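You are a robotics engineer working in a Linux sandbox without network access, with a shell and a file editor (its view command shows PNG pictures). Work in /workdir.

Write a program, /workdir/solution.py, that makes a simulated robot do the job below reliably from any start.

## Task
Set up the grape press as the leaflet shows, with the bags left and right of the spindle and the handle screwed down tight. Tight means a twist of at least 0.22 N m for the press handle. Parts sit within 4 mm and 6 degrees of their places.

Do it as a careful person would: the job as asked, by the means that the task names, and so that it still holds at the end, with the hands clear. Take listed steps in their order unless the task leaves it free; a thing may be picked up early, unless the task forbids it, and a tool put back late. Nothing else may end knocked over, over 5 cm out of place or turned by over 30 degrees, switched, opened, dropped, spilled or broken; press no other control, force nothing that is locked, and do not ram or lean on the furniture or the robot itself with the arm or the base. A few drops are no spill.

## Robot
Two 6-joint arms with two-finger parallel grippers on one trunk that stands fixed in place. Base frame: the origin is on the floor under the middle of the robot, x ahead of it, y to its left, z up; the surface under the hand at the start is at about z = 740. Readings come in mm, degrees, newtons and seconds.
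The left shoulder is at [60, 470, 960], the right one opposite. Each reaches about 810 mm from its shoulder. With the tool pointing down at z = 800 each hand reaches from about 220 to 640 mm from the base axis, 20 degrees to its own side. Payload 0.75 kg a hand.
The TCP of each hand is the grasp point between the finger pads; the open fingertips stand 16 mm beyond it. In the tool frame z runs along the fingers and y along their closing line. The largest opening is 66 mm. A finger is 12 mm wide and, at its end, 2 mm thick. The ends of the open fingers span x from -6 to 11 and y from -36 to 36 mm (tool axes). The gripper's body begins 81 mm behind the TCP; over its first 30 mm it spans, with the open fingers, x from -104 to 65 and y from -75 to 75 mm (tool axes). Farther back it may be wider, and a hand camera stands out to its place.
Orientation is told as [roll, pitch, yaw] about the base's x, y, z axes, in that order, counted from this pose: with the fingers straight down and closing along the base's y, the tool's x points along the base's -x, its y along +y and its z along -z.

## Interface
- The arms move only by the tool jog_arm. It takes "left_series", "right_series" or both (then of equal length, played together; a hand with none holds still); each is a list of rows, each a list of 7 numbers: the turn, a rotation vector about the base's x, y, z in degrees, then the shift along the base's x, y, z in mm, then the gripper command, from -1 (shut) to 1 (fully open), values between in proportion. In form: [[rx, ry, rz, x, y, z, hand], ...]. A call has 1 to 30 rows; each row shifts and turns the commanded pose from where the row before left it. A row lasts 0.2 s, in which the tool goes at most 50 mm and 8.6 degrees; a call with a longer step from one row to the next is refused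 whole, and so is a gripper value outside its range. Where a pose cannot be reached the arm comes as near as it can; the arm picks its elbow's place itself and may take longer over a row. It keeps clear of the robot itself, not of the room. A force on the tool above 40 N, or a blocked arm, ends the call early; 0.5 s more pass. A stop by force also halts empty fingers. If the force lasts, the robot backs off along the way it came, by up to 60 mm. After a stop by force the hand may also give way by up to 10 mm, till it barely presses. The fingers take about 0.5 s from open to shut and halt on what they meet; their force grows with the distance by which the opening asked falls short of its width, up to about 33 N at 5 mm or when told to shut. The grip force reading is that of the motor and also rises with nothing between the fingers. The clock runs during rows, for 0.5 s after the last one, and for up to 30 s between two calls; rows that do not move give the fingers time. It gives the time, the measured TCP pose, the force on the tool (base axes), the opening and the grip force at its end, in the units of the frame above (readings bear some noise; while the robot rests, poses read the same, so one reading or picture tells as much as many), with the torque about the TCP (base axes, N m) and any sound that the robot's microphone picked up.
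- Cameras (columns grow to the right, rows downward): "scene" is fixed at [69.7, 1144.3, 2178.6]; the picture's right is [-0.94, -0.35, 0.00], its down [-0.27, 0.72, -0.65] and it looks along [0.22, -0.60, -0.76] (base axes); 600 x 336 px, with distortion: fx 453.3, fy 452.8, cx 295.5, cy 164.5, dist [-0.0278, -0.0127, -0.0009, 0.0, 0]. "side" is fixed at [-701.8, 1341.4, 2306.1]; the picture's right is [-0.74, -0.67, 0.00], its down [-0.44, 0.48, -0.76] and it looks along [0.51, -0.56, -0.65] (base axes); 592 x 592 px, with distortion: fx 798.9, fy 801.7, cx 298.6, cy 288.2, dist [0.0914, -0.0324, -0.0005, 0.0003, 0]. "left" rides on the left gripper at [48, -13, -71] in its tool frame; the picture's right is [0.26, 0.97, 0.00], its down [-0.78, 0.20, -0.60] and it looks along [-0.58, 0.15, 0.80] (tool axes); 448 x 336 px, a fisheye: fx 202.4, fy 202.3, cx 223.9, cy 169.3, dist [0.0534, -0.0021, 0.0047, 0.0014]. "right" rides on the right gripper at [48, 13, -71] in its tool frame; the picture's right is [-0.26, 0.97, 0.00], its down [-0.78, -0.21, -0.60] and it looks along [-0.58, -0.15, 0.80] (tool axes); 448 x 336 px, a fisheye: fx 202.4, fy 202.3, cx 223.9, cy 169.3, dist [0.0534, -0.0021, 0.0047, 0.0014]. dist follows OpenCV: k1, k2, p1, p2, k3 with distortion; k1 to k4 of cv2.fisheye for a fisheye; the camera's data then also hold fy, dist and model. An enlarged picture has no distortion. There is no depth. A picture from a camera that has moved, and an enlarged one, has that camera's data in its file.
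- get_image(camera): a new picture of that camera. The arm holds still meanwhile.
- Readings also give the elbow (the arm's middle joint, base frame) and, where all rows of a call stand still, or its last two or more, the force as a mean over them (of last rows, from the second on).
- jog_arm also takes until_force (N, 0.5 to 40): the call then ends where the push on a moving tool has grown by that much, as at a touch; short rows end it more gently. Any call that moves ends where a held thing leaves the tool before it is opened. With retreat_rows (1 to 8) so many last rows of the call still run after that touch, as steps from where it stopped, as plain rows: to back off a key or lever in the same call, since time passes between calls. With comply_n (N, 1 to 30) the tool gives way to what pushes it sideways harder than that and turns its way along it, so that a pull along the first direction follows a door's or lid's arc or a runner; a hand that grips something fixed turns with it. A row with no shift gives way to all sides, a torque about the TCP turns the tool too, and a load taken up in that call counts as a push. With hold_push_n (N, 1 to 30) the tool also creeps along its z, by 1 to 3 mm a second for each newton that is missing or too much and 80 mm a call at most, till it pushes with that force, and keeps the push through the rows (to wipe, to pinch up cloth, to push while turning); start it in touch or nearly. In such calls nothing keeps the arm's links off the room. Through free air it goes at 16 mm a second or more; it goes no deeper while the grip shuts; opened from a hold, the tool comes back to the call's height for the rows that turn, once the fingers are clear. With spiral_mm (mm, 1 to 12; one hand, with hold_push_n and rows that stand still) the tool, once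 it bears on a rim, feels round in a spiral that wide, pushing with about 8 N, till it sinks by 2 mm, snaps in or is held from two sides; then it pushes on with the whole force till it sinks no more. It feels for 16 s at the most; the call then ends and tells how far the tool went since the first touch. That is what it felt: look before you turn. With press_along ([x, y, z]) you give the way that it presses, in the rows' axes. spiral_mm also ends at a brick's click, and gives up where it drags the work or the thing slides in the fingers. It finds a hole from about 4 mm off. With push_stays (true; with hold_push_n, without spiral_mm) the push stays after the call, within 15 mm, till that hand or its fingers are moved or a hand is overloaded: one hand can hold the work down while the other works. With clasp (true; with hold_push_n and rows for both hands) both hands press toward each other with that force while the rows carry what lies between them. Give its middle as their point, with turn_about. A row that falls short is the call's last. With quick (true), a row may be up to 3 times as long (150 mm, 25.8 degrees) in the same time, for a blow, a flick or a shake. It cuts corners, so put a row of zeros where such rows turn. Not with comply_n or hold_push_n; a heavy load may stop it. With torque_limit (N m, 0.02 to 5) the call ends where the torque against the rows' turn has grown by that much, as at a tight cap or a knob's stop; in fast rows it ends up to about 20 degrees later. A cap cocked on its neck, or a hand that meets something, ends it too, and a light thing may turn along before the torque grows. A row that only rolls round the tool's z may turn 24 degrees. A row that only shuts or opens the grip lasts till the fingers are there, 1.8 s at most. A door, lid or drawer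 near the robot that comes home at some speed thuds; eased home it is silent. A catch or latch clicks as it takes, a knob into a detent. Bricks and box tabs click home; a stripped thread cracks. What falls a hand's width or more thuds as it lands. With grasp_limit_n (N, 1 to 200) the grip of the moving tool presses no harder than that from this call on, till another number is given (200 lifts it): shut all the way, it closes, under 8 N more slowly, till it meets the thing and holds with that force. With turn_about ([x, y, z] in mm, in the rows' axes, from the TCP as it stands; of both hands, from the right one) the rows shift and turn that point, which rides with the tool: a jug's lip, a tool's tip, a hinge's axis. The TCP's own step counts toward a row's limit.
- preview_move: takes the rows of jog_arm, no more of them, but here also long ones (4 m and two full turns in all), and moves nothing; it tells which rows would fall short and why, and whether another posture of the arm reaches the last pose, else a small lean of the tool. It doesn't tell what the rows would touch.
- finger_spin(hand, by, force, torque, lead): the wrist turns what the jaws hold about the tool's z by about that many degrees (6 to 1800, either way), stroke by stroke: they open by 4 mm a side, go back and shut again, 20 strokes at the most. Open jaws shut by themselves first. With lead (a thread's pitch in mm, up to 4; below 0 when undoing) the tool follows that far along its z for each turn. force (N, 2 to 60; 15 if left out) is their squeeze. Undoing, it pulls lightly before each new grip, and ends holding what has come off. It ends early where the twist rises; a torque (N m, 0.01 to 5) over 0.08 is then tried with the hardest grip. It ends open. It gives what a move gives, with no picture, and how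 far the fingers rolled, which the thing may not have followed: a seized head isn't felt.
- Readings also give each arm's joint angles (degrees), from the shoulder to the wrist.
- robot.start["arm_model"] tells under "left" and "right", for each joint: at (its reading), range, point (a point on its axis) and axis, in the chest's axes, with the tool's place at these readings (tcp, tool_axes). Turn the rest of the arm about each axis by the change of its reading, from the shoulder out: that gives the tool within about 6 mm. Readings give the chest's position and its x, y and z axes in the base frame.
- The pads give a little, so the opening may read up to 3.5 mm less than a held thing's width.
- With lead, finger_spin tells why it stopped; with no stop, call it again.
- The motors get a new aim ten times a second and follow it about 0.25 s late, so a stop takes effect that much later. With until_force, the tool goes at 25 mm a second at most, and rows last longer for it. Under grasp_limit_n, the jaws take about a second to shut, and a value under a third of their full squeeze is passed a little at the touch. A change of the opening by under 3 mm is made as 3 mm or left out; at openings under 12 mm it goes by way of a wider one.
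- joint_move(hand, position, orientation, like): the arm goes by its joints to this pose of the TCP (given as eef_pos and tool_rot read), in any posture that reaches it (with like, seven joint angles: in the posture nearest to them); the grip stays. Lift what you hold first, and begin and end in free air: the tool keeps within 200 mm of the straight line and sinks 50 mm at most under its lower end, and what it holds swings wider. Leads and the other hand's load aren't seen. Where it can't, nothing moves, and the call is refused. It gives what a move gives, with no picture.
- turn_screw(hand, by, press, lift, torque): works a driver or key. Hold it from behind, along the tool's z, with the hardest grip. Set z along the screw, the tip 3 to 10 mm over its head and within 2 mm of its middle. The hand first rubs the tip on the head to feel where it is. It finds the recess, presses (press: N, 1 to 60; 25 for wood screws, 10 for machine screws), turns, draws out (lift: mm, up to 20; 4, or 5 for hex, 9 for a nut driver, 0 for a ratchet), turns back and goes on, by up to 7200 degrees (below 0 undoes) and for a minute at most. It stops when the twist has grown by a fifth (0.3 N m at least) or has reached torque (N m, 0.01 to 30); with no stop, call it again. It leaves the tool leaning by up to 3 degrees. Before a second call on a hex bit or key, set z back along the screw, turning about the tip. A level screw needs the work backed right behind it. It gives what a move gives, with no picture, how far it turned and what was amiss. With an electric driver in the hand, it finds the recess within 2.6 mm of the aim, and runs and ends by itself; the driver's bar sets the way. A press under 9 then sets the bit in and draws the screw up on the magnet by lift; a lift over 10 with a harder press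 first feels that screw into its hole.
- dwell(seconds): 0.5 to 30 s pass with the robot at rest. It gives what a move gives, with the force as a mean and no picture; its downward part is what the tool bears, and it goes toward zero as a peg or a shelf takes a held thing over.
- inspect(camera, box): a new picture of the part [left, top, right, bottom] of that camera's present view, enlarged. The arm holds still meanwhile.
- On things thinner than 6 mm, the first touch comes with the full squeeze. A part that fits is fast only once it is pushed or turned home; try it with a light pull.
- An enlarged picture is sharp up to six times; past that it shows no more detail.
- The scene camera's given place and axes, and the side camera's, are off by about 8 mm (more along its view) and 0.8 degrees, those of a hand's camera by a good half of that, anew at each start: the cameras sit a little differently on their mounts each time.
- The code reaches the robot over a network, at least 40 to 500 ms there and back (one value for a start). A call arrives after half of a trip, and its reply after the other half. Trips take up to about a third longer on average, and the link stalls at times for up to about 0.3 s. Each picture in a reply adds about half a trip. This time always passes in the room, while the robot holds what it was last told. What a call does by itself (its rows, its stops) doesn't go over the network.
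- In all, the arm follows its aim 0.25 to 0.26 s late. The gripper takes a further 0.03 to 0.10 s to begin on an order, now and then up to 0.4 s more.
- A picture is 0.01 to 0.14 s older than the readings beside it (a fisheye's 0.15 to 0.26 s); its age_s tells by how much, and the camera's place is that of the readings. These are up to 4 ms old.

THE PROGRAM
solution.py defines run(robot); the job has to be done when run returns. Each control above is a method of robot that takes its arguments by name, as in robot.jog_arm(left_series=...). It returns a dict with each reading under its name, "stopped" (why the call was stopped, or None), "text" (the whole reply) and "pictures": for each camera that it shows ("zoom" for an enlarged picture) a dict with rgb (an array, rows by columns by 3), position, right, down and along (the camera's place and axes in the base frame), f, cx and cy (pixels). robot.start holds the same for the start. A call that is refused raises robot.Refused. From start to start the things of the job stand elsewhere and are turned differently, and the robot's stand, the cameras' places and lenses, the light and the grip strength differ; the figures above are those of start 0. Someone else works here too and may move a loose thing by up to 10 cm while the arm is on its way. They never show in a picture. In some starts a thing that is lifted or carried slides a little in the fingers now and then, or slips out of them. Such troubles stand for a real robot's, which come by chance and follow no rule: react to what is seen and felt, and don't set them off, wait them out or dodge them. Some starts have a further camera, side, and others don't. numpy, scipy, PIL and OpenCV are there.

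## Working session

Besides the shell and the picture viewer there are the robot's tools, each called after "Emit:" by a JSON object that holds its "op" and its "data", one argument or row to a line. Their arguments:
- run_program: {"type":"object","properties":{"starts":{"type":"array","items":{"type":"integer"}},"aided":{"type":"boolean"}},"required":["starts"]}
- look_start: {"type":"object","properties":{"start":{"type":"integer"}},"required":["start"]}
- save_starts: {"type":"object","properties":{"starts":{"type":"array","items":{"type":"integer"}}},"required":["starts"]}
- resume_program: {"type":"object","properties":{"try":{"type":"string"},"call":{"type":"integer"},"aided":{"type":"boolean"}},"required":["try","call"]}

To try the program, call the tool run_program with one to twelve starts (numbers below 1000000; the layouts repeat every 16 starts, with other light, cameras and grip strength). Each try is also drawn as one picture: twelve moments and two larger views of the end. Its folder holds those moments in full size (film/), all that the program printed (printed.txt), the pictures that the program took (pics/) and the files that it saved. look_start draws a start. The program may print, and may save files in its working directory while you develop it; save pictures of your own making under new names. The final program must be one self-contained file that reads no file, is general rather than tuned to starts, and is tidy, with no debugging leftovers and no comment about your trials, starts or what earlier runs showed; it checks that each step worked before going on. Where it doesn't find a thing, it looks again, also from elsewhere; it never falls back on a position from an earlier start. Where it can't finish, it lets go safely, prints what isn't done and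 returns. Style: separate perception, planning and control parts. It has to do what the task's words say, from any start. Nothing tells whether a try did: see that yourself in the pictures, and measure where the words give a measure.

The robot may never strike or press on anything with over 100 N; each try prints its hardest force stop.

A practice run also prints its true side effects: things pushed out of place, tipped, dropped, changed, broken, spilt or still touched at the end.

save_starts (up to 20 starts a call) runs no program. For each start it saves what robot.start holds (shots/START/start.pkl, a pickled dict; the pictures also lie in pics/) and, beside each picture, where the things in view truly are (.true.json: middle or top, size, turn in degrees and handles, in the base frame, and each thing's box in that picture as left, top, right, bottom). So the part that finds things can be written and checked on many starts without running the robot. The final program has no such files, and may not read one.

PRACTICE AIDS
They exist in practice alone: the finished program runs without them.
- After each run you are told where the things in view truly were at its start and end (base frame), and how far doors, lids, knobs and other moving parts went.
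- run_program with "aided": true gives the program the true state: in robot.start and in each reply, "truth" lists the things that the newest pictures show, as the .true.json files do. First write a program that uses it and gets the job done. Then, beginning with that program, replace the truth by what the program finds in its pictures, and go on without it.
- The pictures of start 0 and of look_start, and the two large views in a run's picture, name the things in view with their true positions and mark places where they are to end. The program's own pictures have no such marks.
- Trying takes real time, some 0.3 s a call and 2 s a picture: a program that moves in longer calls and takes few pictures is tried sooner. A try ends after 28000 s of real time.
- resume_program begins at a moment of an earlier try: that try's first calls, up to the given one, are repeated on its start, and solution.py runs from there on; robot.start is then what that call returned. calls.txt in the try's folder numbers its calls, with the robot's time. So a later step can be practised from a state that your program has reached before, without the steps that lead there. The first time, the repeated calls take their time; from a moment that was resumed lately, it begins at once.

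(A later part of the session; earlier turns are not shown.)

```bash
cd /workdir; cat src/70_workcell.py src/80_task.py
```

```text
class Workcell:
    """Both arms and what is known of the table."""

    def __init__(self, robot):
        self.arms = {hand: Arm(robot, hand) for hand in HANDS}
        self.things = [Thing(STAND, shift(z=TABLE_Z)), Thing(UNSEEN, shift(z=TABLE_Z))]
        self.base = None
        self.vacated = []  # the things that were picked up, as they stood

    @property
    def models(self):
        return {hand: arm.model for hand, arm in self.arms.items()}

    def space(self, arm, other_joints=None):
        other = self.arms[OTHER[arm.hand]]
        things = self.things if self.base is None else self.things + [Thing(MOVED, self.base)]
        return Space(arm.model, things, other.balls(other_joints), arm.opening, arm.load)

    def go(self, arm, goal):
        """Go to a posture if there is a way while the other arm stays. Tells whether there was."""
        space = self.space(arm)
        up = not arm.synchronised and space.climb(arm.joints(), 20)
        if up:
            arm.play(arm.aims_through(arm.paced(up, 18) if len(up) > 1 else up))
            arm.synchronise()
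        return any(map(arm.follow, itertools.islice(space.routes(arm.joints(), goal), 5)))

    def travel(self, arm, goal, later=()):
        """Go to a posture; the other arm makes way for it, and for the postures that come later."""
        if self.space(arm).apart(np.array([goal, *later])).min() > 20 and self.go(arm, goal):
            return
        self.park(self.arms[OTHER[arm.hand]])
        if not self.go(arm, goal):
            raise Trouble(f"the {arm.hand} arm finds no free way")

    def park(self, arm):
        if np.abs(arm.joints() - PARKED).max() > 5 and not self.go(arm, PARKED):
            raise Trouble(f"the {arm.hand} arm finds no free way back")

    def recover(self):
        """After trouble, note a load that has gone, get the hands clear and make sure of their aims."""
        for arm in self.arms.values():
            arm.wait(1.0)
            if arm.load and arm.opening < arm.held_width - 6:
                fallen = Thing(arm.load.kind, upright(arm.load_pose(), TABLE_Z))
                arm.load, fallen.lost = None, True
                self.things.append(fallen)
            if not arm.load and arm.grip == -1:
                arm.open_to(arm.opening + 12)
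            arm.regain_aim(0 if self.space(arm).free(arm.joints(), 15) else 30)

    def persist(self, step, attempts=3):
        """Do a step, and do it again after trouble."""
        for attempt in range(attempts):
            try:
                if attempt:
                    self.recover()
                return step()
            except Trouble as trouble:
                reason = str(trouble)
                print(f"Trouble: {reason}.")
        raise GiveUp(reason)

    def screens(self, but=()):
        """All solids that may hide something."""
        owners = [thing for thing in self.things if len(thing.kind.edges) or thing.kind is STAND] + list(self.arms.values())
        solids = [solid for owner in owners if owner not in but for solid in owner.solids()]
        for arm in self.arms.values():
            if arm.load and arm.load not in but and arm not in but:
                solids += Thing(arm.load.kind, arm.load_pose()).solids()
        return solids

    def wake(self):
        """Bring both arms from wherever they stand to their own sides."""
        for arm in sorted(self.arms.values(), key=lambda arm: MIRROR[arm.hand] * arm.aim[1, 3]):
            arm.regain_aim(0)
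            self.travel(arm, PARKED)

    def free_looks(self, arm, target, distances, margin, elevations=range(15, 90, 10)):
        postures = look_postures(arm.model, target, distances, elevations)
        postures = postures[np.random.default_rng(0).permutation(len(postures))[:900]]
        return postures[self.space(arm).free(postures, margin)]

    def sight_base(self, arm, rough):
        """Measure the base from where the arm is. While the arm's errors are unknown, find it first."""
        pose, spread = self.base, [0.7, 0.7, 0.7, 4, 4, 4]
        if rough:
            middle = find_base(arm.picture())
            if middle is None:
                return None
            pose, spread = shift(middle[0], middle[1], TABLE_Z), [3.5, 3.5, 4.5, 9, 9, 10]
        view = arm.picture(apply(pose, BASE.solids[0].corners), border=0.12)
        view.screens = self.screens(but=self.loose(BASE))
        fits = [fit_pose(BASE, pose, [view], spread, pose @ shift(z=SOCKET_TOP))]
        while fits[-1].share < 0.7 and len(fits) < 4:
            pose = max(fits, key=lambda fit: fit.share).pose
            fits.append(fit_pose(BASE, pose, [view], [3, 3, 3, 4, 4, 7], pose @ shift(z=SOCKET_TOP)))
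        fit = max(fits, key=lambda fit: fit.share)
        return Sighting(arm.hand, arm.readings, view, fit) if fit.share > 0.55 and fit.count > 150 else None

    def learn(self, sightings):
        start = shift(535, 0, TABLE_Z) if self.base is None else self.base
        models, self.base = calibrate(self.models, start, sightings)
        for hand, arm in self.arms.items():
            arm.model = models[hand]

    def calibrate_arms(self):
        """Look at the base from many postures, to learn where it is and how each arm misreads."""
        sightings = []
        for hand, arm in self.arms.items():
            self.park(self.arms[OTHER[hand]])
            target = np.array([535, -50, TABLE_Z + 50]) if self.base is None else apply(self.base, [0, 0, 50])
            postures = self.free_looks(arm, target, [420], 60, [45, 55, 65])
            for posture in spread_postures(postures, 6):
                if self.go(arm, posture):
                    sightings += filter(None, [self.sight_base(arm, rough=True)])
                if any(sighting.hand == hand for sighting in sightings):
                    break
            else:
                raise Trouble("the base is not to be seen")
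            self.learn(sightings)
            self.things[1:] = [Thing(CLUTTER, self.base), Thing(BASE, self.base), Thing(LEAFLET, self.base)]
            postures = self.free_looks(arm, apply(self.base, [0, 0, 50]), [240, 300, 380], 50, range(25, 80, 10))
            for posture in spread_postures(postures, 12):
                if self.go(arm, posture):
                    sightings += filter(None, [self.sight_base(arm, sum(s.hand == hand for s in sightings) < 4)])
                    self.learn(sightings)
            if sum(sighting.hand == hand for sighting in sightings) < 6:
                raise Trouble(f"the {hand} camera does not see the base well")
            self.park(arm)
        self.things[1:] = [Thing(CLUTTER, self.base), Thing(BASE, self.base), Thing(LEAFLET, self.base)]

    def check_base(self):
        """Look whether the base has been pushed aside; if so, what sits in it has gone along."""
        arm, steps = min(self.arms.values(), key=lambda arm: bool(arm.load)), []
        postures = self.free_looks(arm, apply(self.base, [0, 0, 50]), [300, 380], 40, range(25, 70, 10))
        for posture in spread_postures(postures, 3):
            sighting = self.go(arm, posture) and self.sight_base(arm, rough=False)
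            if sighting:
                steps.append(step_between(self.base, arm.blank_view().pose @ sighting.seen @ shift(z=-SOCKET_TOP)))
        self.park(arm)
        _, _, yaw, x, y, _ = np.median(steps, 0) if len(steps) > 1 else np.zeros(6)
        print('   base check', np.round(steps, 1))  # DEV
        if np.hypot(x, y) > 2 or abs(yaw) > 1.5:
            before, self.base = self.base, shift(x, y) @ self.base @ turn(2, yaw)
            for thing in self.things:
                if thing.kind is BASE or thing.in_place:
                    thing.pose = self.base @ inverse(before) @ thing.pose

    def overlook(self, arm, target, distances, turn_away=0):
        """A wide picture of a place, from as steeply above as the arm can manage."""
        postures = self.free_looks(arm, target, distances, 30, range(35, 95, 10))
        steepness = -unit(target - arm.model.camera(postures)[:, :3, 3])[:, 2]
        order = np.argsort(np.abs(postures - arm.joints()).max(1) / 600 - steepness)
        if not any(self.go(arm, posture) for posture in postures[np.roll(order, -turn_away)[:15:5]]):
            return None
        view = arm.picture()
        view.screens = [solid for any_arm in self.arms.values() for solid in any_arm.solids()]
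        return view

    def overlook_table(self, turn_away=0):
        views = []
        for hand, arm in self.arms.items():
            self.park(self.arms[OTHER[hand]])
            for x, y in ((-110, 420), (110, 420), (110, 200), (-110, 200), (-190, 30)):
                views.append(self.overlook(arm, apply(self.base, [x, -MIRROR[hand] * y, 0]), [340, 400], turn_away))
            self.park(arm)
        return [view for view in views if view]

    def others(self, thing):
        return [other for other in self.things if other is not thing]

    def loose(self, kind):
        return [thing for thing in self.things if thing.kind is kind and not thing.in_place]

    def survey(self):
        """Find all the parts on the table; look again from other postures while any is missing."""
        wanted = {FULL_RACK: 1, BAG: 2, HOOP: 1, BOARD: 1, SPACER: 2, WASHER: 1, HANDLE: 1}
        views, middle = [], self.base[:2, 3]
        for turn_away in (0, 12, 40):
            views += self.overlook_table(turn_away)
            found = [Thing(BASE, self.base)]
            for kind, count in wanted.items():
                screens = [solid for thing in found for solid in thing.solids()]
                fits = spot(kind, [view.behind(screens) for view in views], middle - [310, 650], middle + [290, 650], count)
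                found += [Thing(kind, fit.pose) for fit in fits]
            if len(found) == 1 + sum(wanted.values()):
                break
        else:
            missing = [kind.name for kind, count in wanted.items() if sum(thing.kind is kind for thing in found) < count]
            raise Trouble("not found: " + ", ".join(missing))
        rack = found.pop(1).pose
        self.things = [Thing(STAND, shift(z=TABLE_Z)), Thing(LEAFLET, self.base), Thing(RACK, rack), *found]
        self.things += [Thing(STAVE, rack @ slot) for slot in RACK_SLOTS]

    def find_again(self, thing, guesses):
        """Look for a part at some poses, then round them from several sides, then all over the table.

        Returns the arm that has it in view, if one has.
        """
        screens = self.screens(but=[thing, *self.arms.values()])
        last, views = thing.middle(), []

        def search(middle, reach):
            seen = [view.behind(screens) for view in views]
            fits = [best_fit(thing.kind, pose, seen, [0.4, 0.4, 3, 3, 3, 1], widenings=[1]) for pose in guesses]
            fits = [fit for fit in fits if fit.share > 0.65 and fit.count > 25]
            fits = fits or spot(thing.kind, seen, middle[:2] - reach, middle[:2] + reach)
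            if fits:
                log('again', thing.kind.name, max(fits, key=lambda fit: fit.share), thing.pose)  # DEV
                thing.found_at(max(fits, key=lambda fit: fit.share).pose)
            return bool(fits)

        nearer, farther = sorted(self.arms.values(), key=lambda arm: np.linalg.norm(SHOULDER[arm.hand] - last))
        for arm, turn_away in ((nearer, 0), (nearer, 25), (farther, 0)):
            self.park(self.arms[OTHER[arm.hand]])
            views += filter(None, [self.overlook(arm, last, [280, 350], turn_away)])
            if views and search(last, 180):
                return arm
        self.park(farther)
        views += self.overlook_table()
        if not search(self.base[:3, 3], np.array([310, 650])):
            raise GiveUp(f"the {thing.kind.name} is not to be found standing on the table")
        return None


# ======================================================================================
# The task
# ======================================================================================

SLIDE_FROM = 2.6  # a bag that stands farther than this from its place is shifted


class Assembly:
    """Sets the press up, step by step."""

    def __init__(self, cell):
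        self.cell, self.handler = cell, Handler(cell)
        self.done = []  # the things in their places, in the leaflet's order
        self.failures, self.option = 0, None  # with the present part; and the hold that is being tried

    def places_left(self):
        return leaflet_places(self.cell.base)[len(self.done):]

    def rests(self):
        """Where the present part may be put down to be taken anew: a stave in a free socket or in the rack."""
        cell, (place, *later) = self.cell, self.places_left()
        if place.kind is not STAVE:
            return table_rests(place.kind, cell.base, cell.things)
        rests = [rest for rest in later if rest.kind is STAVE]
        rests += [Place(STAVE, upright(stave.pose, TABLE_Z + RACK_FLOOR), RACK_TOP - RACK_FLOOR) for stave in cell.vacated
                  if stave.kind is STAVE and abs(stave.pose[2, 3] - TABLE_Z - RACK_FLOOR) < 3]
        return [rest for rest in rests if all(rest.miss(stave.pose)[0] > 15 for stave in cell.loose(STAVE))]

    def find_lost(self, place):
        """Look for parts that have gone astray: where they were last, where they were taken up, and in the place."""
        cell = self.cell
        for thing in cell.loose(place.kind):
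            if thing.lost:
                taken_at = [before.pose for before in cell.vacated[-1:] if before.kind is thing.kind]
                near = [pose for pose in [*taken_at, *place.poses] if np.hypot(*(pose - thing.pose)[:2, 3]) < 40]
                arm = cell.find_again(thing, [thing.pose, *near])
                if arm and place.miss(thing.pose)[0] < 12:
                    self.handler.check(thing, [arm], [0.7, 0.7, 2, 2, 2, 1.5])

    def tow(self, kind):
        """Drag a part that is too hemmed in to be taken up into the open."""
        cell = self.cell
        for thing in cell.loose(kind):
            plan = thing.pose[2, 3] < TABLE_Z + 1 and plan_tow(cell.models, cell.base, cell.things, thing)
            if plan:
                self.option, target = plan
                print('tow call', cell.arms['left'].robot.n, self.option.hand, 'w', self.option.grasp.width, 'cost %.1f' % self.option.cost, (target - thing.pose)[:2, 3].round())  # DEV
                return self.handler.slide(thing, self.option, target)
        raise GiveUp(f"no hand can bring the {kind.name} to its place")

    def carry(self, place):
        """Bring a part to the place, or to a rest on the way there."""
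        cell = self.cell
        carry = plan_carry(cell.models, cell.things, cell.loose(place.kind), place, self.rests)
        if carry is None:
            return self.tow(place.kind)
        print(place.kind.name, 'call', cell.arms['left'].robot.n, carry.pick.hand, 'tilt', round(angle_between(carry.pick.grasp.pose[:3, 2], -UP)), 'w', round(carry.pick.grasp.width), 'drop', round(carry.drop_off.drop), 'cost %.1f' % carry.cost, carry.place is place)  # DEV
        self.option = carry.pick
        self.handler.pick(carry.thing, carry.pick)
        self.option = carry.drop_off
        self.handler.set_down(cell.arms[carry.pick.hand], carry.place, carry.drop_off)

    def carry_on(self, arm, place):
        """Set down what a hand still holds after trouble: in the place, or on a rest to take it anew."""
        cell = self.cell
        plan = self.failures % 4 < 3 and plan_drop_off(arm, cell.things, [place])
        plan = plan or plan_drop_off(arm, cell.things, self.rests()) or plan_drop_off(arm, cell.things, [place])
        if not plan:
            raise GiveUp(f"there is nowhere to put the {place.kind.name}")
        self.option = plan[1]
        self.handler.set_down(arm, *plan)

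    def slide(self, bag, place):
        """Shift a bag that stands near its place. Tells whether a hand could get at it."""
        situation = Situation(self.cell.models, BAG, self.cell.others(bag))
        options = [option for gap in (11, 14, 18) for option in situation.picks(bag.pose, gap=gap) if option]
        self.option = cheapest(option for option in options if apply(option.grasp.pose, PAD)[2] < BAG.height - 7)
        if self.option:
            print('slide call', self.cell.arms['left'].robot.n, self.option.hand, 'tilt', round(angle_between(self.option.grasp.pose[:3, 2], -UP)), 'pad', apply(self.option.grasp.pose, PAD).round(), 'gap', self.option.gap, 'cost %.1f' % self.option.cost)  # DEV
            self.handler.slide(bag, self.option, place.pose)
        return bool(self.option)

    def install(self):
        """Work on the next place until a part is seen to sit in it."""
        cell = self.cell
        if self.failures % 4 == 2:
            cell.check_base()
        place, slides = self.places_left()[0], 0
        for arm in cell.arms.values():
            if arm.load:
                self.carry_on(arm, place)
        for _ in range(8):
            self.find_lost(place)
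            thing = min(cell.loose(place.kind), key=lambda thing: place.miss(thing.pose)[0])
            distance, angle = place.miss(thing.pose)
            if distance < 12: print('   miss', round(distance, 1), round(angle, 1))  # DEV
            if place.kind is BAG and slides < 3 and distance < 12 and angle < 15 and (distance > SLIDE_FROM or angle > 3.5):
                slides += 1
                if self.slide(thing, place):
                    continue
            if distance < 3.3 and angle < 4.5:
                print(f"The {place.kind.name} sits {distance:.1f} mm and {angle:.1f} degrees from its place.")
                thing.in_place = True
                return thing
            self.carry(place)
        raise Trouble(f"the {place.kind.name} does not sit well")

    def try_to_install(self):
        """Count the failures, and from the second on shun the postures at which they happened."""
        try:
            return self.install()
        except Trouble:
            self.failures += 1
            if self.failures > 1 and self.option:
                self.cell.models[self.option.hand].awkward.append(solve_joints(self.option.hand, self.option.tool()))
            raise

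    def screw_down(self):
        seat = leaflet_places(self.cell.base)[-2].pose[2, 3] + WASHER.height
        twist = Winder(self.handler, self.done[-1], seat).tighten()
        print(f"The handle is tight: it took a twist of {twist:.2f} N m.")

    def build(self):
        while self.places_left():
            print('==', len(self.done))  # DEV
            self.done.append(self.cell.persist(self.try_to_install, attempts=12))
            self.failures, self.option = 0, None
            for model in self.cell.models.values():
                model.awkward.clear()
            CHECKPOINT(f'done{len(self.done) - 1}', self)  # DEV
        self.cell.persist(self.screw_down, attempts=6)

    def withdraw(self):
        """Put down whatever a hand still holds, and take both arms out of the way."""
        cell = self.cell
        for arm in sorted(cell.arms.values(), key=lambda arm: not arm.load):
            plan = arm.load and plan_drop_off(arm, cell.things, table_rests(arm.load.kind, cell.base, cell.things))
            if plan:
                self.handler.set_down(arm, *plan)
            cell.park(arm)


def run(robot):
    cell = Workcell(robot)
    assembly = Assembly(cell)
    try:
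        for step in (cell.wake, cell.calibrate_arms, cell.survey):
            cell.persist(step)
        CHECKPOINT('survey', assembly)  # DEV
        assembly.build()
        print("The press is set up.")
    except (GiveUp, robot.Refused) as reason:
        left = [place.kind.name for place in leaflet_places(np.eye(4))[len(assembly.done):]]
        print(f"Not done: {reason}. Still to do: {', '.join(left + ['tightening the handle'])}.")
        cell.recover()
    try:
        cell.persist(assembly.withdraw, attempts=5)
    except (GiveUp, robot.Refused) as reason:
        print(f"The arms are not put away: {reason}.")
```

```bash
cd /workdir; cat src/75_handling.py src/77_winding.py
```

```text
def raised(arm, pose, height=0.0):
    return solve_joints(arm.hand, shift(z=height) @ pose, JOINT_LOW[2])


def reachable_height(arm, pose, low, high):
    """The greatest height over a tool pose, between two, that is well within reach."""
    heights = np.linspace(low, high, 20)
    within = arm.model.room(solve_joints(arm.hand, np.array([shift(z=height) @ pose for height in heights]))) > 1
    return heights[within].max(initial=low)


def clearing_height(points, things, margin):
    """How far the points have to rise to pass over the things with a margin."""
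    return max(0.0, Relief(things).depth(points, margin) + margin)


SETTLED = [0.7, 1.2, 0.7, 1, 1, 1]  # how far a load may have moved in the hand since it was last measured


class Handler:
    """Picks parts up and sets them down."""

    def __init__(self, cell):
        self.cell = cell

    def close_up(self, arm, thing, spread):
        """Measure a standing part with the camera of the hand that is over it. Returns the correction."""
        view = arm.picture(apply(thing.pose, thing.kind.corners), border=0.2)
        view.screens = self.cell.screens(but=[thing])
        fit = best_fit(thing.kind, thing.pose, [view], spread, widenings=(1, 2))
        log('close', thing.kind.name, fit, thing.pose)  # DEV
        if fit.share < (0.35 if thing.in_place else 0.5):
            raise Trouble(f"the {thing.kind.name} is not where it was")
        correction, thing.pose = np.linalg.norm(fit.pose[:3, 3] - thing.pose[:3, 3]), fit.pose
        return correction

    def grip(self, thing, option):
        """Shut a hand on a part where it lies. Returns the arm and the part's pose in its tool frame."""
        cell, arm, grasp = self.cell, self.cell.arms[option.hand], option.grasp
        twist, opening = inverse(thing.pose) @ option.part_pose, min(grasp.width + option.gap, MAX_OPENING)

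        def tool(height):
            return shift(z=height) @ thing.pose @ twist @ grasp.pose

        hover = clearing_height(apply(tool(0), GRIPPER[arm.hand].swept(*sorted([opening, arm.opening]))), cell.things, 12)
        cell.travel(arm, raised(arm, tool(hover + 15)), [raised(arm, tool(0))])
        arm.open_to(opening)
        self.close_up(arm, thing, [0.4, 0.4, 3, 4, 4, 1.5])
        arm.settle(tool(hover - 6), PAD, 2.0)
        if self.close_up(arm, thing, [0.4, 0.4, 2, 2, 2, 1]) > 2:
            arm.settle(tool(hover - 6), PAD, 2.0)
        over = clearing_height(apply(tool(0), GRIPPER[arm.hand].points(opening)), [thing], 10) - 5
        if hover - over > 12:
            for level in np.linspace(hover - 6, over, int((hover - over) / 30) + 2)[1:]:
                arm.settle(tool(level), PAD, 1.5)
        arm.settle(tool(6), PAD, 1.2)
        arm.settle(tool(0), PAD, 1.2, 1.5, tries=3)
        print('   at grasp', arm.miss(tool(0), PAD).round(1))  # DEV
        arm.open_to(0)
        print('   shut', arm.opening, 'for', round(grasp.width, 1), arm.miss(tool(0), PAD).round(1))  # DEV
        askew = angle_between(twist[:3, 2], UP) > 1
        if not grasp.width - 7 < arm.opening < grasp.width + (9 if askew else 4):
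            arm.open_to(opening)
            raise Trouble(f"the fingers did not shut on the {thing.kind.name}")
        held = inverse(arm.pose()) @ thing.pose @ twist
        held[1, 3] = inverse(grasp.pose)[1, 3]
        return arm, held

    def take_hold(self, thing, option):
        thing.lost = True
        arm, held = self.grip(thing, option)
        self.cell.things.remove(thing)
        self.cell.vacated.append(thing)
        arm.load, arm.held_width = Thing(thing.kind, held), arm.opening
        return arm

    def pick(self, thing, option):
        self.take_hold(thing, option).rise(30)

    def slide(self, thing, option, target):
        """Move a standing part without taking it up."""
        arm = self.take_hold(thing, option)
        self.touch_down(arm, target, 1.0)
        self.let_go(arm, None, target, stands=True)

    def post_watcher(self, arm, poses):
        """Put the other hand's camera where it sees how the load, at the last of these poses, swivels in the fingers."""
        cell, watcher, kind = self.cell, self.cell.arms[OTHER[arm.hand]], arm.load.kind
        postures = [raised(arm, pose @ inverse(arm.load.pose)) for pose in poses]
        middle = apply(poses[-1], kind.middle)
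        looks = look_postures(watcher.model, middle, [210, 280, 350], range(15, 60, 10))
        looks = np.vstack([watcher.joints(), looks[np.random.default_rng(0).permutation(len(looks))[:600]]])
        free = cell.space(watcher, postures[0]).free(looks, 30)
        for posture in [arm.joints(), *postures[1:]]:
            free &= cell.space(watcher, posture).apart(looks) > 30
        looks = looks[free][:60]
        own, closing = arm.model.camera(postures[-1])[:3, 3], tool_pose(arm.hand, postures[-1])[:3, 1]
        screens = cell.screens(but=cell.arms.values()) + arm_solids(arm.hand, postures[-1], arm.opening)
        points = apply(poses[-1], kind.points)
        merits = []
        for joints in looks:
            view = watcher.blank_view(joints)
            seen = view.frames(view.project(points), 25)
            seen &= ~hidden(view.eye, points, screens + GRIPPER[watcher.hand].solids(tool_pose(watcher.hand, joints), watcher.opening), 0)
            sight = view.eye - middle
            across = np.sin(np.radians(angle_between(sight, own - middle))) * abs(unit(sight) @ closing)
            merits.append(np.sqrt(seen.mean()) * (0.15 + across) * 400 / (250 + np.linalg.norm(sight))
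                          + 0.08 * np.allclose(joints, watcher.joints()))
        for joints in looks[np.argsort(merits)[:-4:-1]]:
            if np.allclose(joints, watcher.joints()) or cell.go(watcher, joints):
                return watcher
        return None

    def anchored_view(self, arm, points, but=()):
        """An enlarged picture whose camera pose is corrected by what that camera sees of the base."""
        cell = self.cell
        whole = arm.picture(apply(cell.base, BASE.corners), border=0.02)
        view = arm.picture(points, wait=False)
        whole.screens = view.screens = cell.screens(but=cell.loose(BASE))
        fit = fit_pose(BASE, cell.base, [whole, view], [0.15, 0.15, 0.15, 1.2, 1.2, 1.2], shift(*points.mean(0)))
        log('anchor', arm.hand, fit, cell.base)  # DEV
        view.doubt = np.full(3, 1.2)
        if fit.share > 0.5 and fit.count > 25:
            view.pose, view.doubt = cell.base @ inverse(fit.pose) @ view.pose, np.hypot(1.5 * fit.doubt[3:], 0.25)
        view.screens = cell.screens(but=[*but, *(arm.load for arm in cell.arms.values())])
        return view

    def measure_load(self, arm, watcher, near, spread):
        """Find how the part lies in the hand, in pictures that also show the pose it is near."""
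        kind = arm.load.kind
        points = np.vstack([apply(pose, kind.corners) for pose in (arm.load_pose(), near)])
        views = [self.anchored_view(eye, points) for eye in (arm, watcher) if eye]
        fit = best_fit(kind, arm.load_pose(), views, spread, arm.pose() @ shift(*PAD))
        log('held', kind.name, fit, arm.load_pose())  # DEV
        if fit.share < 0.4:
            fit = best_fit(kind, arm.load_pose(), views, [8, 14, 5, 6, 4, 6], arm.pose() @ shift(*PAD), (1, 1, 2))
        if fit.share < 0.4:
            raise Trouble(f"the {kind.name} is not seen in the hand")
        slide = inverse(arm.load_pose()) @ fit.pose
        arm.load.pose = inverse(arm.pose()) @ fit.pose
        if angle_between(slide[:3, 2], UP) > 8 or np.linalg.norm(apply(slide, kind.middle) - kind.middle) > 11:
            raise Trouble(f"the {kind.name} has slid in the fingers")

    def peck(self, arm, mouth, deep):
        """Press the load lightly toward a pose at a mouth. Tells whether it sank that deep."""
        sunk = -1.0
        trail = [(arm.load_pose()[:3, 3] - mouth[:3, 3]).round(1)]  # DEV
        for push in (0, 3, 6, 6, 6):
            arm.glide(shift(z=-max(sunk + 2, 1)) @ mouth @ inverse(arm.load.pose), arm.load.pose[:3, 3], push=push)
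            before, sunk = sunk, mouth[2, 3] - arm.load_pose()[2, 3]
            trail.append((arm.load_pose()[:3, 3] - mouth[:3, 3]).round(1))  # DEV
            if sunk > deep or (push == 6 and sunk < max(1.5, before + 0.4)):
                break
        print('   peck', 'IN ' if sunk > deep else 'out', *trail)  # DEV
        return sunk > deep

    def enter(self, arm, watcher, place, target, deep):
        """Peck at a mouth until the load has sunk into it. Returns the target, moved to where it went in."""
        search, mouth = MouthSearch(), shift(z=place.mouth) @ target
        for attempt in range(24):
            if attempt % 3 == 0:
                self.measure_load(arm, watcher, shift(z=-10) @ mouth, SETTLED)
            aim = shift(*search.best_spot()) @ mouth
            arm.hold_load_at(shift(z=3.5) @ aim, 0.7, 2.0, tries=3)
            entered = self.peck(arm, aim, deep)
            landing = arm.load_pose()[:2, 3] - mouth[:2, 3]
            if entered:
                return shift(*landing) @ target
            search.missed_at(landing)
            arm.glide(shift(z=4.5) @ aim @ inverse(arm.load.pose), arm.load.pose[:3, 3])
        raise Trouble(f"the {place.kind.name} does not go in")

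    def lower(self, arm, target, height, tolerance):
        """Take the load straight down to a height over a pose, in short steps."""
        start = arm.load_pose()[2, 3] - target[2, 3]
        for level in np.linspace(start, height, int(max(start - height, 0) / 22) + 2)[1:]:
            arm.hold_load_at(shift(z=level) @ target, tolerance, 4.0, tries=2)
            print('   down', round(level), (arm.load_pose()[:3, 3] - target[:3, 3]).round(1))  # DEV

    def approach(self, arm, place, target):
        """Take the load to just over a place's mouth. Returns the hand that watches."""
        cell, entry = self.cell, place.detour @ target
        tool = entry @ inverse(arm.load.pose)
        points = np.vstack([apply(entry, place.kind.points), apply(tool, GRIPPER[arm.hand].points(arm.opening))])
        hover = max(clearing_height(points, cell.things, 10), place.mouth + 10)
        way = [target, shift(z=hover + 15) @ entry, shift(z=place.mouth + 10) @ target]
        watcher = self.post_watcher(arm, way) if place.mouth else None
        cell.travel(arm, raised(arm, tool, hover + 15), [raised(arm, tool)])
        self.measure_load(arm, watcher, shift(z=hover - 20) @ entry, [2, 4, 2, 3, 2, 3])
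        arm.hold_load_at(shift(z=reachable_height(arm, entry @ inverse(arm.load.pose), place.mouth + 10, hover)) @ entry, 1.5)
        self.lower(arm, entry, place.mouth + 7, 1.5)
        return watcher

    def insert(self, arm, watcher, place, target, drop):
        """Put the load into a socket or onto the spindle, and take it down until it may be let go."""
        guided = self.enter(arm, watcher, place, target, min(4.5, place.mouth - drop - 2))
        try:
            if place.play:
                self.lower(arm, target, drop + 1, 1.0)
            else:
                self.lower(arm, guided, drop + 1, 3.0)
        except Blocked:
            if arm.load_pose()[2, 3] - target[2, 3] > place.kind.most_drop + 1:
                raise

    def touch_down(self, arm, target, height):
        """Hold the load just over a floor; it may meet the floor a little early."""
        try:
            arm.hold_load_at(shift(z=height) @ target, 0.9, 1.6, tries=8)
        except Blocked:
            if np.linalg.norm(arm.load_pose()[:3, 3] - target[:3, 3]) > height + 5:
                raise

    def stand(self, arm, watcher, place, target, drop):
        """Take the load down to a place that does not guide it."""
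        if place.mouth:
            self.measure_load(arm, watcher, shift(z=place.mouth) @ target, SETTLED)
            arm.hold_load_at(shift(z=place.mouth + 7) @ target, 1.2)
            self.lower(arm, target, drop + 7, 1.2)
            self.measure_load(arm, watcher, target, SETTLED)
        self.touch_down(arm, target, drop + 2)

    def set_down(self, arm, place, option):
        """Take the load to a place and leave it there."""
        target = option.part_pose
        watcher = self.approach(arm, place, target)
        (self.insert if place.snug else self.stand)(arm, watcher, place, target, option.drop)
        self.let_go(arm, watcher if place.snug else None, target, stands=not place.snug)

    def let_go(self, arm, watcher, target, stands):
        print('   let go at', (arm.load_pose()[:3, 3] - target[:3, 3]).round(1))  # DEV
        thing = Thing(arm.load.kind, target)
        arm.load, thing.lost = None, True
        self.cell.things.append(thing)
        self.release(arm, thing)
        self.check(thing, filter(None, (arm, watcher)), [0.7, 0.7, 1.5, 1.5, 1.5, 1.5], stands)

    def release(self, arm, thing):
        """Open the hand and draw it up until the fingers are above the part."""
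        arm.open_to(arm.opening + 2 + thing.kind.release_gap)
        height = clearing_height(apply(arm.pose(), GRIPPER[arm.hand].points(arm.opening)), [thing], 10)
        arm.glide(shift(z=height) @ arm.pose(), pace=5)

    def check(self, thing, eyes, spread, stands=False):
        """Measure, against the base, where a part has come to lie. One that stands should do so on its floor."""
        views = [self.anchored_view(eye, apply(thing.pose, thing.kind.corners), but=[thing]) for eye in eyes]
        fit = best_fit(thing.kind, thing.pose, views, spread)
        if stands:
            level = best_fit(thing.kind, thing.pose, views, [0.05, 0.05, 3, 2.5, 2.5, 0.1], widenings=(1, 1, 2))
            fit = level if level.share > fit.share - 0.15 else fit
        log('placed', thing.kind.name, fit, thing.pose)  # DEV
        if fit.share < 0.4:
            raise Trouble(f"the {thing.kind.name} is not where it was put")
        thing.found_at(fit.pose)


def log(what, name, fit, prior):  # DEV
    print('  ', what, name, 'share %.2f n %d' % (fit.share, fit.count), 'd', (fit.pose[:3, 3] - prior[:3, 3]).round(1), rotation_vector(fit.pose @ inverse(prior)).round(1), 'err', None if getattr(fit, 'truth', None) is None else fit.truth.round(1), 'doubt', fit.doubt.round(1))  # DEV


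class Winder:
    """Screws the handle down: half turns with a bar between the open fingers, then small steps with the bar pinched.

    A handle that resists pries the pinching fingers apart, which shows a twist that the noisy torque reading may not.
    """
    STRIDE, BACK = 7.0, 46.0  # degrees per row, and how far the fingers draw back between strokes
    PLAY = 12.0  # degrees by which the bar trails the open fingers
    SHALLOW = 4.0  # how far the fingers draw back to have the bar between their pads
    PINCH_FROM = 80.0  # degrees before the seat
    PRIED, TIGHT = 1.5, 0.4  # millimetres of opening; N m as read, give or take 0.15 N m of the joints' friction

    def __init__(self, handler, handle, seat):
        self.handler, self.cell, self.handle, self.seat = handler, handler.cell, handle, seat
        self.crank = Crank(self.cell.models, self.cell.base)
        self.arm = self.cell.arms[self.crank.hand]

    def screwed(self, angle):
        """The handle's pose after so many more degrees."""
        return shift(z=-THREAD_PITCH * angle / 360) @ self.handle.pose @ turn(2, -angle)

    def angle_left(self):
        """Degrees to go until the handle meets the washer."""
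        return 360 * (self.handle.pose[2, 3] - self.seat) / THREAD_PITCH

    def fork(self, sweep, back=0.0):
        return shift(z=0.25 * back) @ self.crank.tool(sweep, self.handle.pose[2, 3], 0.85 * back)

    def sweeps(self, start, end):
        return np.linspace(start, end, int(abs(end - start) / self.STRIDE) + 2)[1:]

    def look(self, doubt=8.0):
        """Measure how far the handle has turned; it stays on the spindle."""
        self.handler.check(self.handle, [self.arm], [0.7, 0.7, doubt, 1, 1, 1.2])
        self.handle.pose = shift(*self.crank.axis[:2], self.handle.pose[2, 3]) @ turn(2, heading(self.handle.pose[:, 0]))
        print('   handle z %.1f sweep %.0f yaw %.0f' % (self.handle.pose[2, 3], self.crank.handle_sweep(self.handle.pose), heading(self.handle.pose[:, 0])), 'call', self.arm.robot.n)  # DEV

    def straddle(self, back=0.0):
        """Put the open fingers round the bar that is to be pushed next. Returns its sweep."""
        start = self.crank.handle_sweep(self.handle.pose)
        self.arm.settle(self.fork(start, 25), Crank.FORK, 2.0, tries=2)
        self.arm.settle(self.fork(start, back), Crank.FORK, 1.5, 1.5, tries=3)
        return start

    def draw_back(self, sweep):
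        """Leave the bar at a sweep, go over the one that is to be pushed next and look."""
        way_back = self.sweeps(sweep, self.crank.handle_sweep(self.handle.pose))
        self.arm.trace([self.fork(sweep, back) for back in (self.SHALLOW, self.SHALLOW, 10, 22, 34, self.BACK)]
                       + [self.fork(sweep, self.BACK) for sweep in way_back])
        self.look()

    def push(self, most):
        """Up to half a turn with the open fingers."""
        start = self.straddle()
        self.arm.trace([self.fork(sweep) for sweep in self.sweeps(start, min(Crank.LAST, start + most + self.PLAY))])
        end = self.crank.sweep(self.arm.pose()) - self.PLAY
        self.handle.pose = self.screwed(end - start)
        self.draw_back(end)

    def pinch(self):
        """Up to half a turn with the bar pinched. Returns the twist that it took, if the handle got tight."""
        arm = self.arm
        aim = reached = self.straddle(self.SHALLOW)
        arm.open_to(0)
        width, twist, tight = arm.opening, 0.0, False
        print('   pinch', width, arm.finger_force)  # DEV
        while aim < Crank.LAST and not tight:
            aim += 5 if aim - reached < 7 else 3
            arm.trace([self.fork(aim, self.SHALLOW)])
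            before, reached = reached, self.crank.sweep(arm.pose())
            self.handle.pose = self.screwed(reached - before)
            print('    sweep %.0f got %.1f' % (aim, reached), 'open', arm.opening, arm.moment, arm.force, arm.miss(self.fork(aim, self.SHALLOW), Crank.FORK).round(1), PROBE(arm))  # DEV
            if not 4 < arm.opening < 17 or aim - reached > 30:
                raise Trouble("the handle does not follow the fingers")
            width, twist = min(width, arm.opening), arm.moment[2]
            tight = arm.opening - width > self.PRIED * (1 if twist > self.TIGHT else 2)
        arm.trace([self.fork(reached, self.SHALLOW)])
        arm.open_to(Crank.OPENING)
        self.draw_back(reached)
        return twist if tight else None

    def tighten(self):
        """Returns the twist with which the handle ends."""
        arm, crank = self.arm, self.crank
        later = [raised(arm, self.fork(sweep)) for sweep in self.sweeps(crank.FIRST, crank.LAST)]
        self.cell.travel(arm, raised(arm, self.fork(crank.handle_sweep(self.handle.pose), self.BACK + 10)), later)
        arm.open_to(crank.OPENING)
        self.look(20)
        for _ in range(16):
            if self.angle_left() > self.PINCH_FROM:
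                self.push(self.angle_left() - self.PINCH_FROM / 2)
            elif (twist := self.pinch()) is not None:
                return twist
        raise Trouble("the handle does not get tight")
```

```bash
cd /workdir; cat src/50_planning.py
```

```text
# ======================================================================================
# Planning
# ======================================================================================

class Relief:
    """Height map of the things on the table, widened by a safety margin."""
    CELL, ORIGIN, SIZE = 1.5, np.array([100.0, -900.0]), (640, 1200)

    def __init__(self, things):
        self.heights = np.full(self.SIZE, TABLE_Z, np.float32)
        bodies = [apply(pose, solid.corners) for thing in things for solid, pose in thing.solids()]
        for corners in sorted(bodies, key=lambda corners: corners[:, 2].max()):
            cells = (corners[:, :2] - self.ORIGIN)[:, ::-1] / self.CELL
            outline = cv2.convexHull(np.round(16 * cells).astype(np.int32))
            cv2.fillConvexPoly(self.heights, outline, float(corners[:, 2].max()), shift=4)
        self.widened = {0: self.heights}

    def depth(self, points, margin):
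        """How far the deepest point of each set lies under the surface (negative: above it)."""
        cells = int(round(margin / self.CELL))
        if cells not in self.widened:
            disc = cv2.getStructuringElement(cv2.MORPH_ELLIPSE, (2 * cells + 1,) * 2)
            self.widened[cells] = cv2.dilate(self.heights, disc)
        index = np.clip((points[..., :2] - self.ORIGIN) / self.CELL + 0.5, 0, np.subtract(self.SIZE, 1)).astype(int)
        return (self.widened[cells][index[..., 0], index[..., 1]] - points[..., 2]).max(-1)


class Space:
    """Where one arm, with what it holds, can go among the things and beside the other arm."""

    def __init__(self, model, things, other_balls, opening, load=None):
        self.model, self.hand, self.other_balls = model, model.hand, other_balls
        self.relief, self.rng = Relief(things), np.random.default_rng(0)
        self.seen_relief = Relief([thing for thing in things if len(thing.kind.edges)])
        shape = GRIPPER[self.hand]
        self.points, self.load_balls = shape.points(opening)[shape.sparse], np.empty((0, 4))
        if load:
            self.points = np.vstack([self.points, apply(load.pose, load.kind.points)])
            self.load_balls = np.append(load.middle(), load.kind.radius)[None]

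    def apart(self, joints):
        """Gap to the other arm."""
        centres, radii = arm_balls(self.hand, joints, self.load_balls)
        other_centres, other_radii = self.other_balls
        gaps = np.linalg.norm(centres[..., None, :] - other_centres, axis=-1) - radii[:, None] - other_radii
        return gaps.min((-1, -2))

    def free(self, joints, margin):
        frames = arm_frames(self.hand, joints)
        return ((self.relief.depth(apply(frames[-1], self.points), margin) < -margin)
                & (self.relief.depth(apply(frames[2], FOREARM_POINTS), margin) < -margin)
                & (self.apart(joints) > margin))

    def connects(self, start, goal, margin):
        steps = int(np.abs(goal - start).max() * 12 / margin) + 2
        return all(self.free(np.linspace(start, goal, count), margin).all() for count in (6, steps))

    def climb(self, joints, margin, slant=0.0):
        """Postures up from the given one until the hand is in free air, or None.

        With a slant the higher ones draw back toward the robot, which gets the hand away from the leaflet.
        """
        pose, rungs = tool_pose(self.hand, joints), [joints]
        least_room = min(-5, self.model.room(joints) - 3)
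        for height in np.arange(10, 330, 10):
            if self.free(rungs[-1], margin):
                return rungs
            back = slant * max(0, height - 70)
            rungs.append(solve_joints(self.hand, shift(x=-back, z=height) @ pose, min(JOINT_LOW[2], joints[2])))
            if self.model.room(rungs[-1]) < least_room or np.abs(rungs[-1] - rungs[-2]).max() > 25:
                break
            if self.apart(rungs[-1]) < min(10, self.apart(joints) - 3):
                break
            if back and self.seen_relief.depth(apply(tool_pose(self.hand, rungs[-1]), self.points), 9) > -9:
                break
        return None if slant else self.climb(joints, margin, slant=0.8)

    def crossings(self, start, goal, margin):
        """Free paths between two free postures, as lists of corners, short ones first."""
        if self.connects(start, goal, margin):
            yield [start, goal]
        weights = np.array([3, 3, 2.5, 1, 1, 0.6])
        for corners, scatter in ((1, 18), (1, 40), (2, 25), (2, 45)):
            along = np.sort(self.rng.uniform(0, 1, (400, corners, 1)), axis=1)
            vias = start + along * (goal - start) + self.rng.normal(size=(400, corners, 6)) * scatter / weights ** 0.5
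            vias = np.clip(vias, JOINT_LOW + 5, JOINT_HIGH - 5)
            paths = [[start, *via, goal] for via in vias[self.free(vias, margin + 10).all(1)]]
            paths.sort(key=lambda path: np.linalg.norm(np.diff(path, axis=0) * weights, axis=1).sum())
            for path in paths[:60]:
                if all(self.connects(a, b, margin) for a, b in zip(path, path[1:])):
                    yield path
                    break

    def routes(self, start, goal):
        """Routes, best first. Each is the way up, the way across and the way down, as lists of postures."""
        for margin in (24, 12) if self.apart(goal) > 10 else ():
            up, down = self.climb(start, margin), self.climb(goal, margin)
            for across in self.crossings(up[-1], down[-1], margin) if up and down else ():
                yield up, across, down[::-1]


def look_postures(model, target, distances, elevations=range(15, 90, 10)):
    """Postures whose camera has the target in the part of its picture that the fingers leave free."""
    sight = unit(np.array([-0.24, -CAMERA_ON_TOOL[model.hand][1] / 200, 1.0]))
    to_tool = screw(np.r_[np.degrees(np.cross(sight, UP)), 0, 0, 0]) @ shift(*-CAMERA_ON_TOOL[model.hand])
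    azimuth, elevation, roll = (grid.ravel() for grid in np.meshgrid(range(0, 360, 12), elevations, range(0, 360, 20)))
    aims = shift(*target) @ turn(2, azimuth) @ turn(1, -90 - elevation) @ turn(2, roll)
    joints = solve_joints(model.hand, np.vstack([aims @ shift(z=-distance) @ to_tool for distance in distances]))
    return joints[model.room(joints) > 7]


def spread_postures(postures, count):
    """So many of the postures, as unlike each other as can be, in an order that keeps the way short."""
    if len(postures) <= count:
        return postures
    scaled = postures / np.maximum(postures.std(0), 1)
    chosen = [int(np.argmin(np.linalg.norm(scaled - scaled.mean(0), axis=1)))]
    while len(chosen) < count:
        chosen.append(int(np.linalg.norm(scaled[:, None] - scaled[chosen], axis=2).min(1).argmax()))
    tour = [chosen.pop(0)]
    while chosen:
        tour.append(chosen.pop(int(np.abs(postures[chosen] - postures[tour[-1]]).max(1).argmin())))
    return postures[tour]


class Option:
    """One hand with one grasp at one pose of a part.

    Drop is how far above that pose the hand has to let go, and gap how much wider than the part the fingers open.
    """

    def __init__(self, hand, grasp, part_pose, cost, drop, gap):
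        self.hand, self.grasp, self.part_pose, self.cost, self.drop, self.gap = hand, grasp, part_pose, cost, drop, gap

    def tool(self):
        return self.part_pose @ self.grasp.pose


def posture_cost(model, joints):
    """Grows toward the ends of the joints' ranges, most toward the stretched elbow, and where things went wrong."""
    stretch = np.maximum(0, 1 - (joints[..., 2] - JOINT_LOW[2]) / 35)
    awkward = sum(np.exp(-(np.linalg.norm(joints - posture, axis=-1) / 25) ** 2) for posture in model.awkward)
    return np.maximum(0, 1 - model.room(joints) / 20) ** 2 + stretch ** 2 + awkward


def hand_options(model, grasps, poses, relief, gaps, most_drop, lift):
    """For each grasp the best of the part's poses at which this hand can use it, or None.

    The fingers need room between two gaps. The hand has to make the shift lift, and to go roughly up from there.
    """
    hand, poses = model.hand, np.array(poses)
    tools = poses[None] @ np.array([grasp.pose for grasp in grasps])[:, None]
    joints, highest, lifted = (solve_joints(hand, move @ tools) for move in (np.eye(4), shift(z=most_drop), lift))
    raised = solve_joints(hand, shift(z=max(120 - lift[2, 3], 40)) @ lift @ tools, JOINT_LOW[2])
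    room, most_room = model.room(joints), model.room(highest)
    usable = (np.maximum(room, most_room) >= 0) & (model.room(lifted) >= 0) & (model.room(raised) >= -3)
    usable &= np.abs(raised - joints).max(-1) < 75
    least_drops = most_drop * np.clip(-room / np.maximum(most_room - room, 1e-6), 0, 1)
    postures = np.maximum(posture_cost(model, joints), posture_cost(model, lifted))
    postures += 0.15 * angle_between(poses[:, :3, 2], UP)
    result = []
    for index, grasp in enumerate(grasps):
        best, points = None, GRIPPER[hand].swept(*np.minimum(np.add(grasp.width, gaps), MAX_OPENING))
        for which in sorted(np.flatnonzero(usable[index]), key=postures[index].__getitem__):
            cost = grasp.cost + postures[index, which]
            if best and cost >= best.cost:
                break
            placed = apply(tools[index, which], points)
            drop = max(least_drops[index, which], relief.depth(placed, 1.5) + 0.5)
            if drop > most_drop:
                continue
            if relief.depth(apply(arm_frames(hand, joints[index, which])[2], FOREARM_POINTS), 15) > -10:
                continue
            crowding = sum(np.clip(relief.depth(placed[points[:, 2] < -10], margin) + margin - drop, 0, 12)
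                           for margin in (3, 6))
            cost += 0.08 * drop + 0.05 * crowding
            if not best or cost < best.cost:
                best = Option(hand, grasp, poses[which], cost, drop, gaps[1])
        result.append(best)
    return result


class Situation:
    """The arms' models and the things that stand round a part."""

    def __init__(self, models, kind, others):
        self.models, self.kind, self.others = models, kind, others
        self.relief = Relief(others)

    def alike(self, poses):
        return [pose @ twist for pose in poses for twist in self.kind.turns]

    def overhung(self, pose):
        """Whether a part on the table reaches under something."""
        seen = [thing for thing in self.others if len(thing.kind.edges)]
        return pose[2, 3] < TABLE_Z + 1 and Relief(seen).depth(apply(pose, self.kind.points), 1.5) > 5

    def picks(self, pose, leans=(0,), gap=None, grasps=None):
        """Options to take the part up; one that is taken askew is tipped by the grip."""
        pivot = shift(z=self.kind.height - 15)
        poses = self.alike([pose @ pivot @ turn(1, lean) @ inverse(pivot) for lean in leans])
        relief, gaps = Relief(self.others + [Thing(self.kind, pose)]), [gap or self.kind.pick_gap] * 2
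        return [option for model in self.models.values()
                for option in hand_options(model, grasps or self.kind.grasps, poses, relief, gaps, 0, shift(z=35))]

    def drop_offs(self, place, grasps=None, hands=HANDS):
        """Options to set the part down."""
        kind = self.kind
        height = max(self.relief.depth(apply(place.detour @ place.pose, kind.points), 4), place.mouth) + 10
        lift = place.detour @ shift(z=height)
        most_drop, gaps = kind.most_drop if place.mouth else 3, (-2, kind.release_gap)
        return [option for hand in hands for option in hand_options(
            self.models[hand], grasps or kind.grasps, self.alike(place.poses), self.relief, gaps, most_drop, lift)]


class Carry:
    """One hand takes a thing up with one option and sets it down at a place with another."""

    def __init__(self, thing, place, pick, drop_off):
        self.thing, self.place, self.pick, self.drop_off = thing, place, pick, drop_off
        self.cost = pick.cost + drop_off.cost


def carries(thing, place, picks, drop_offs):
    return [Carry(thing, place, pick, drop_off) for pick, drop_off in zip(picks, drop_offs) if pick and drop_off]


def cheapest(choices):
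    return min(choices, key=lambda choice: choice.cost, default=None)


def table_rests(kind, base, things, count=14):
    """Free places on the table, well spread, those near the robot's middle first."""
    relief, yaws = Relief(things), turn(2, np.arange(0, 360 / kind.symmetry, 30))
    spots = [shift(x, y, TABLE_Z) for x in base[0, 3] + np.arange(TABLE_EDGE + kind.radius, 150, 20) for y in range(-520, 521, 20)]
    spots.sort(key=lambda spot: np.hypot(spot[0, 3] - 250, spot[1, 3]))
    chosen, rests = [], []
    for spot in spots:
        if len(chosen) < count and all(np.linalg.norm(spot - other) > 55 for other in chosen):
            free = relief.depth(apply(spot @ yaws, kind.points), 15) < 1
            if free.mean() > 0.3:
                chosen.append(spot)
                rests += [Place(kind, spot @ yaw) for yaw in yaws[free]]
    return rests


def plan_carry(models, things, candidates, place, rests):
    """The next carry that gets one of the candidates to the place, by way of a rest if that is safer."""
    kind, now = place.kind, Situation(models, place.kind, things)
    without = {thing: Situation(models, kind, [other for other in things if other is not thing]) for thing in candidates}
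    candidates = [thing for thing in candidates if not without[thing].overhung(thing.pose)]
    for leans in dict.fromkeys([(0,), kind.leans]):
        picks = {thing: without[thing].picks(thing.pose, leans) for thing in candidates}
        best = cheapest(carry for thing in candidates
                        for carry in carries(thing, place, picks[thing], without[thing].drop_offs(place)))
        least, drop_offs = best.cost if best else np.inf, now.drop_offs(place)
        for rest in rests() if least > 2.2 and any(map(any, picks.values())) else ():
            second = cheapest(carries(None, place, now.picks(rest.pose), drop_offs))
            if second and second.cost + 1 < least:
                down = now.drop_offs(rest)
                first = cheapest(carry for thing in candidates for carry in carries(thing, rest, picks[thing], down))
                if first and first.cost + second.cost + 1 < least:
                    best, least = first, first.cost + second.cost + 1
        if best:
            return best
    return None


def plan_tow(models, base, things, thing):
    """How to drag a part over the table to where it has more room: an option and the pose to end at; or None."""
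    situation = Situation(models, thing.kind, [other for other in things if other is not thing])
    relief, points = situation.relief, apply(thing.pose, thing.kind.points)

    def crowding(step, margins=(3, 12, 25, 40)):
        return sum(np.mean(relief.depth(points[:, None] + step, margin) > 1) for margin in margins)

    steps = [polar(length, azimuth) for length in (40, 70) for azimuth in range(0, 360, 15)]
    steps = [step for step in steps if (points + step)[:, 0].min() > base[0, 3] + TABLE_EDGE and crowding(step) < crowding(0)]
    options = sorted(filter(None, situation.picks(thing.pose, grasps=thing.kind.tows)), key=lambda option: option.cost)
    for step in sorted(steps, key=lambda step: crowding(step) + np.linalg.norm(step) / 1000):
        way = np.linspace(0, step, 12)
        if np.diff([crowding(part, [3]) for part in way]).max() > 0.02:
            continue
        for option in options:
            hand = apply(option.tool(), GRIPPER[option.hand].points(option.grasp.width + option.gap))
            room = models[option.hand].room(solve_joints(option.hand, shift(*step) @ option.tool()))
            if room > 3 and relief.depth(hand + way[:, None], 1.5).max() < 0:
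                return option, shift(*step) @ thing.pose
    return None


def plan_drop_off(arm, things, places):
    """The best of the places for what an arm holds, as it holds it, and how to set it down there; or None."""
    now = Situation({arm.hand: arm.model}, arm.load.kind, things)
    grasp = Grasp(inverse(arm.load.pose), arm.opening + 2)
    choices = [(place, *now.drop_offs(place, [grasp], [arm.hand])) for place in places]
    return min((choice for choice in choices if choice[1]), key=lambda choice: choice[1].cost, default=None)


class Crank:
    """Half turns of the handle, with one of its bars between the fingers of the nearer hand.

    A sweep is that bar's clockwise angle round the spindle, counted from the direction of the shoulder.
    """
    RADIUS, FIRST, LAST = 34.0, -105.0, 100.0
    FORK, OPENING = np.array([1.5, 0.0, 5.0]), 25.0  # where the bar lies in the tool frame, and the gap for it

    def __init__(self, models, base):
        self.axis = base[:3, 3]
        self.hand = min(HANDS, key=lambda hand: np.linalg.norm(SHOULDER[hand] - self.axis))
        self.near = heading(SHOULDER[self.hand] - self.axis)
        for self.tilt in range(10, 50, 2):
            poses = [self.tool(sweep, self.axis[2] + SPINDLE_TIP, back) for sweep in (self.FIRST, self.LAST) for back in (0, 45)]
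            if models[self.hand].room(solve_joints(self.hand, np.array(poses))).min() > 12:
                break

    def tool(self, sweep, level, back=0.0):
        """The tool's pose at a sweep when the handle's underside is at a level, drawn back along the fingers."""
        bar = polar(1.0, self.near - sweep)
        along = polar(-np.sin(np.radians(self.tilt)), self.near, -np.cos(np.radians(self.tilt)))
        closing = unit(np.cross(along, bar))
        pose = shift(*self.axis[:2] + self.RADIUS * bar[:2], level + BAR_HEIGHT)
        pose[:3, :3] = np.c_[np.cross(closing, along), closing, along]
        return pose @ shift(*-self.FORK) @ shift(z=-back)

    def sweep(self, tool):
        return wrap(self.near - heading(apply(tool, self.FORK) - self.axis))

    def handle_sweep(self, handle):
        """The sweep of the bar that is to be pushed next."""
        return (self.near - heading(handle[:3, 0]) - self.FIRST) % 180 + self.FIRST

    def onward(self, sweep):
        return polar(1.0, self.near - sweep - 90)


class MouthSearch:
    """Where a mouth is likely to be, given the spots at which a part has landed on its rim."""

    def __init__(self):
        self.spots = np.dstack(np.mgrid[-4:4.1:0.25, -4:4.1:0.25])
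        radius = np.linalg.norm(self.spots, axis=-1)
        self.belief = np.exp(-0.5 * (radius / 0.7) ** 2) + 0.04 * np.exp(-0.5 * (radius / 2) ** 2)

    def missed_at(self, spot):
        self.belief *= 1 - 0.75 / (1 + (np.abs(self.spots - spot).max(-1) / 0.9) ** 4)

    def best_spot(self):
        return self.spots.reshape(-1, 2)[cv2.GaussianBlur(self.belief, (0, 0), 3).argmax()]
```

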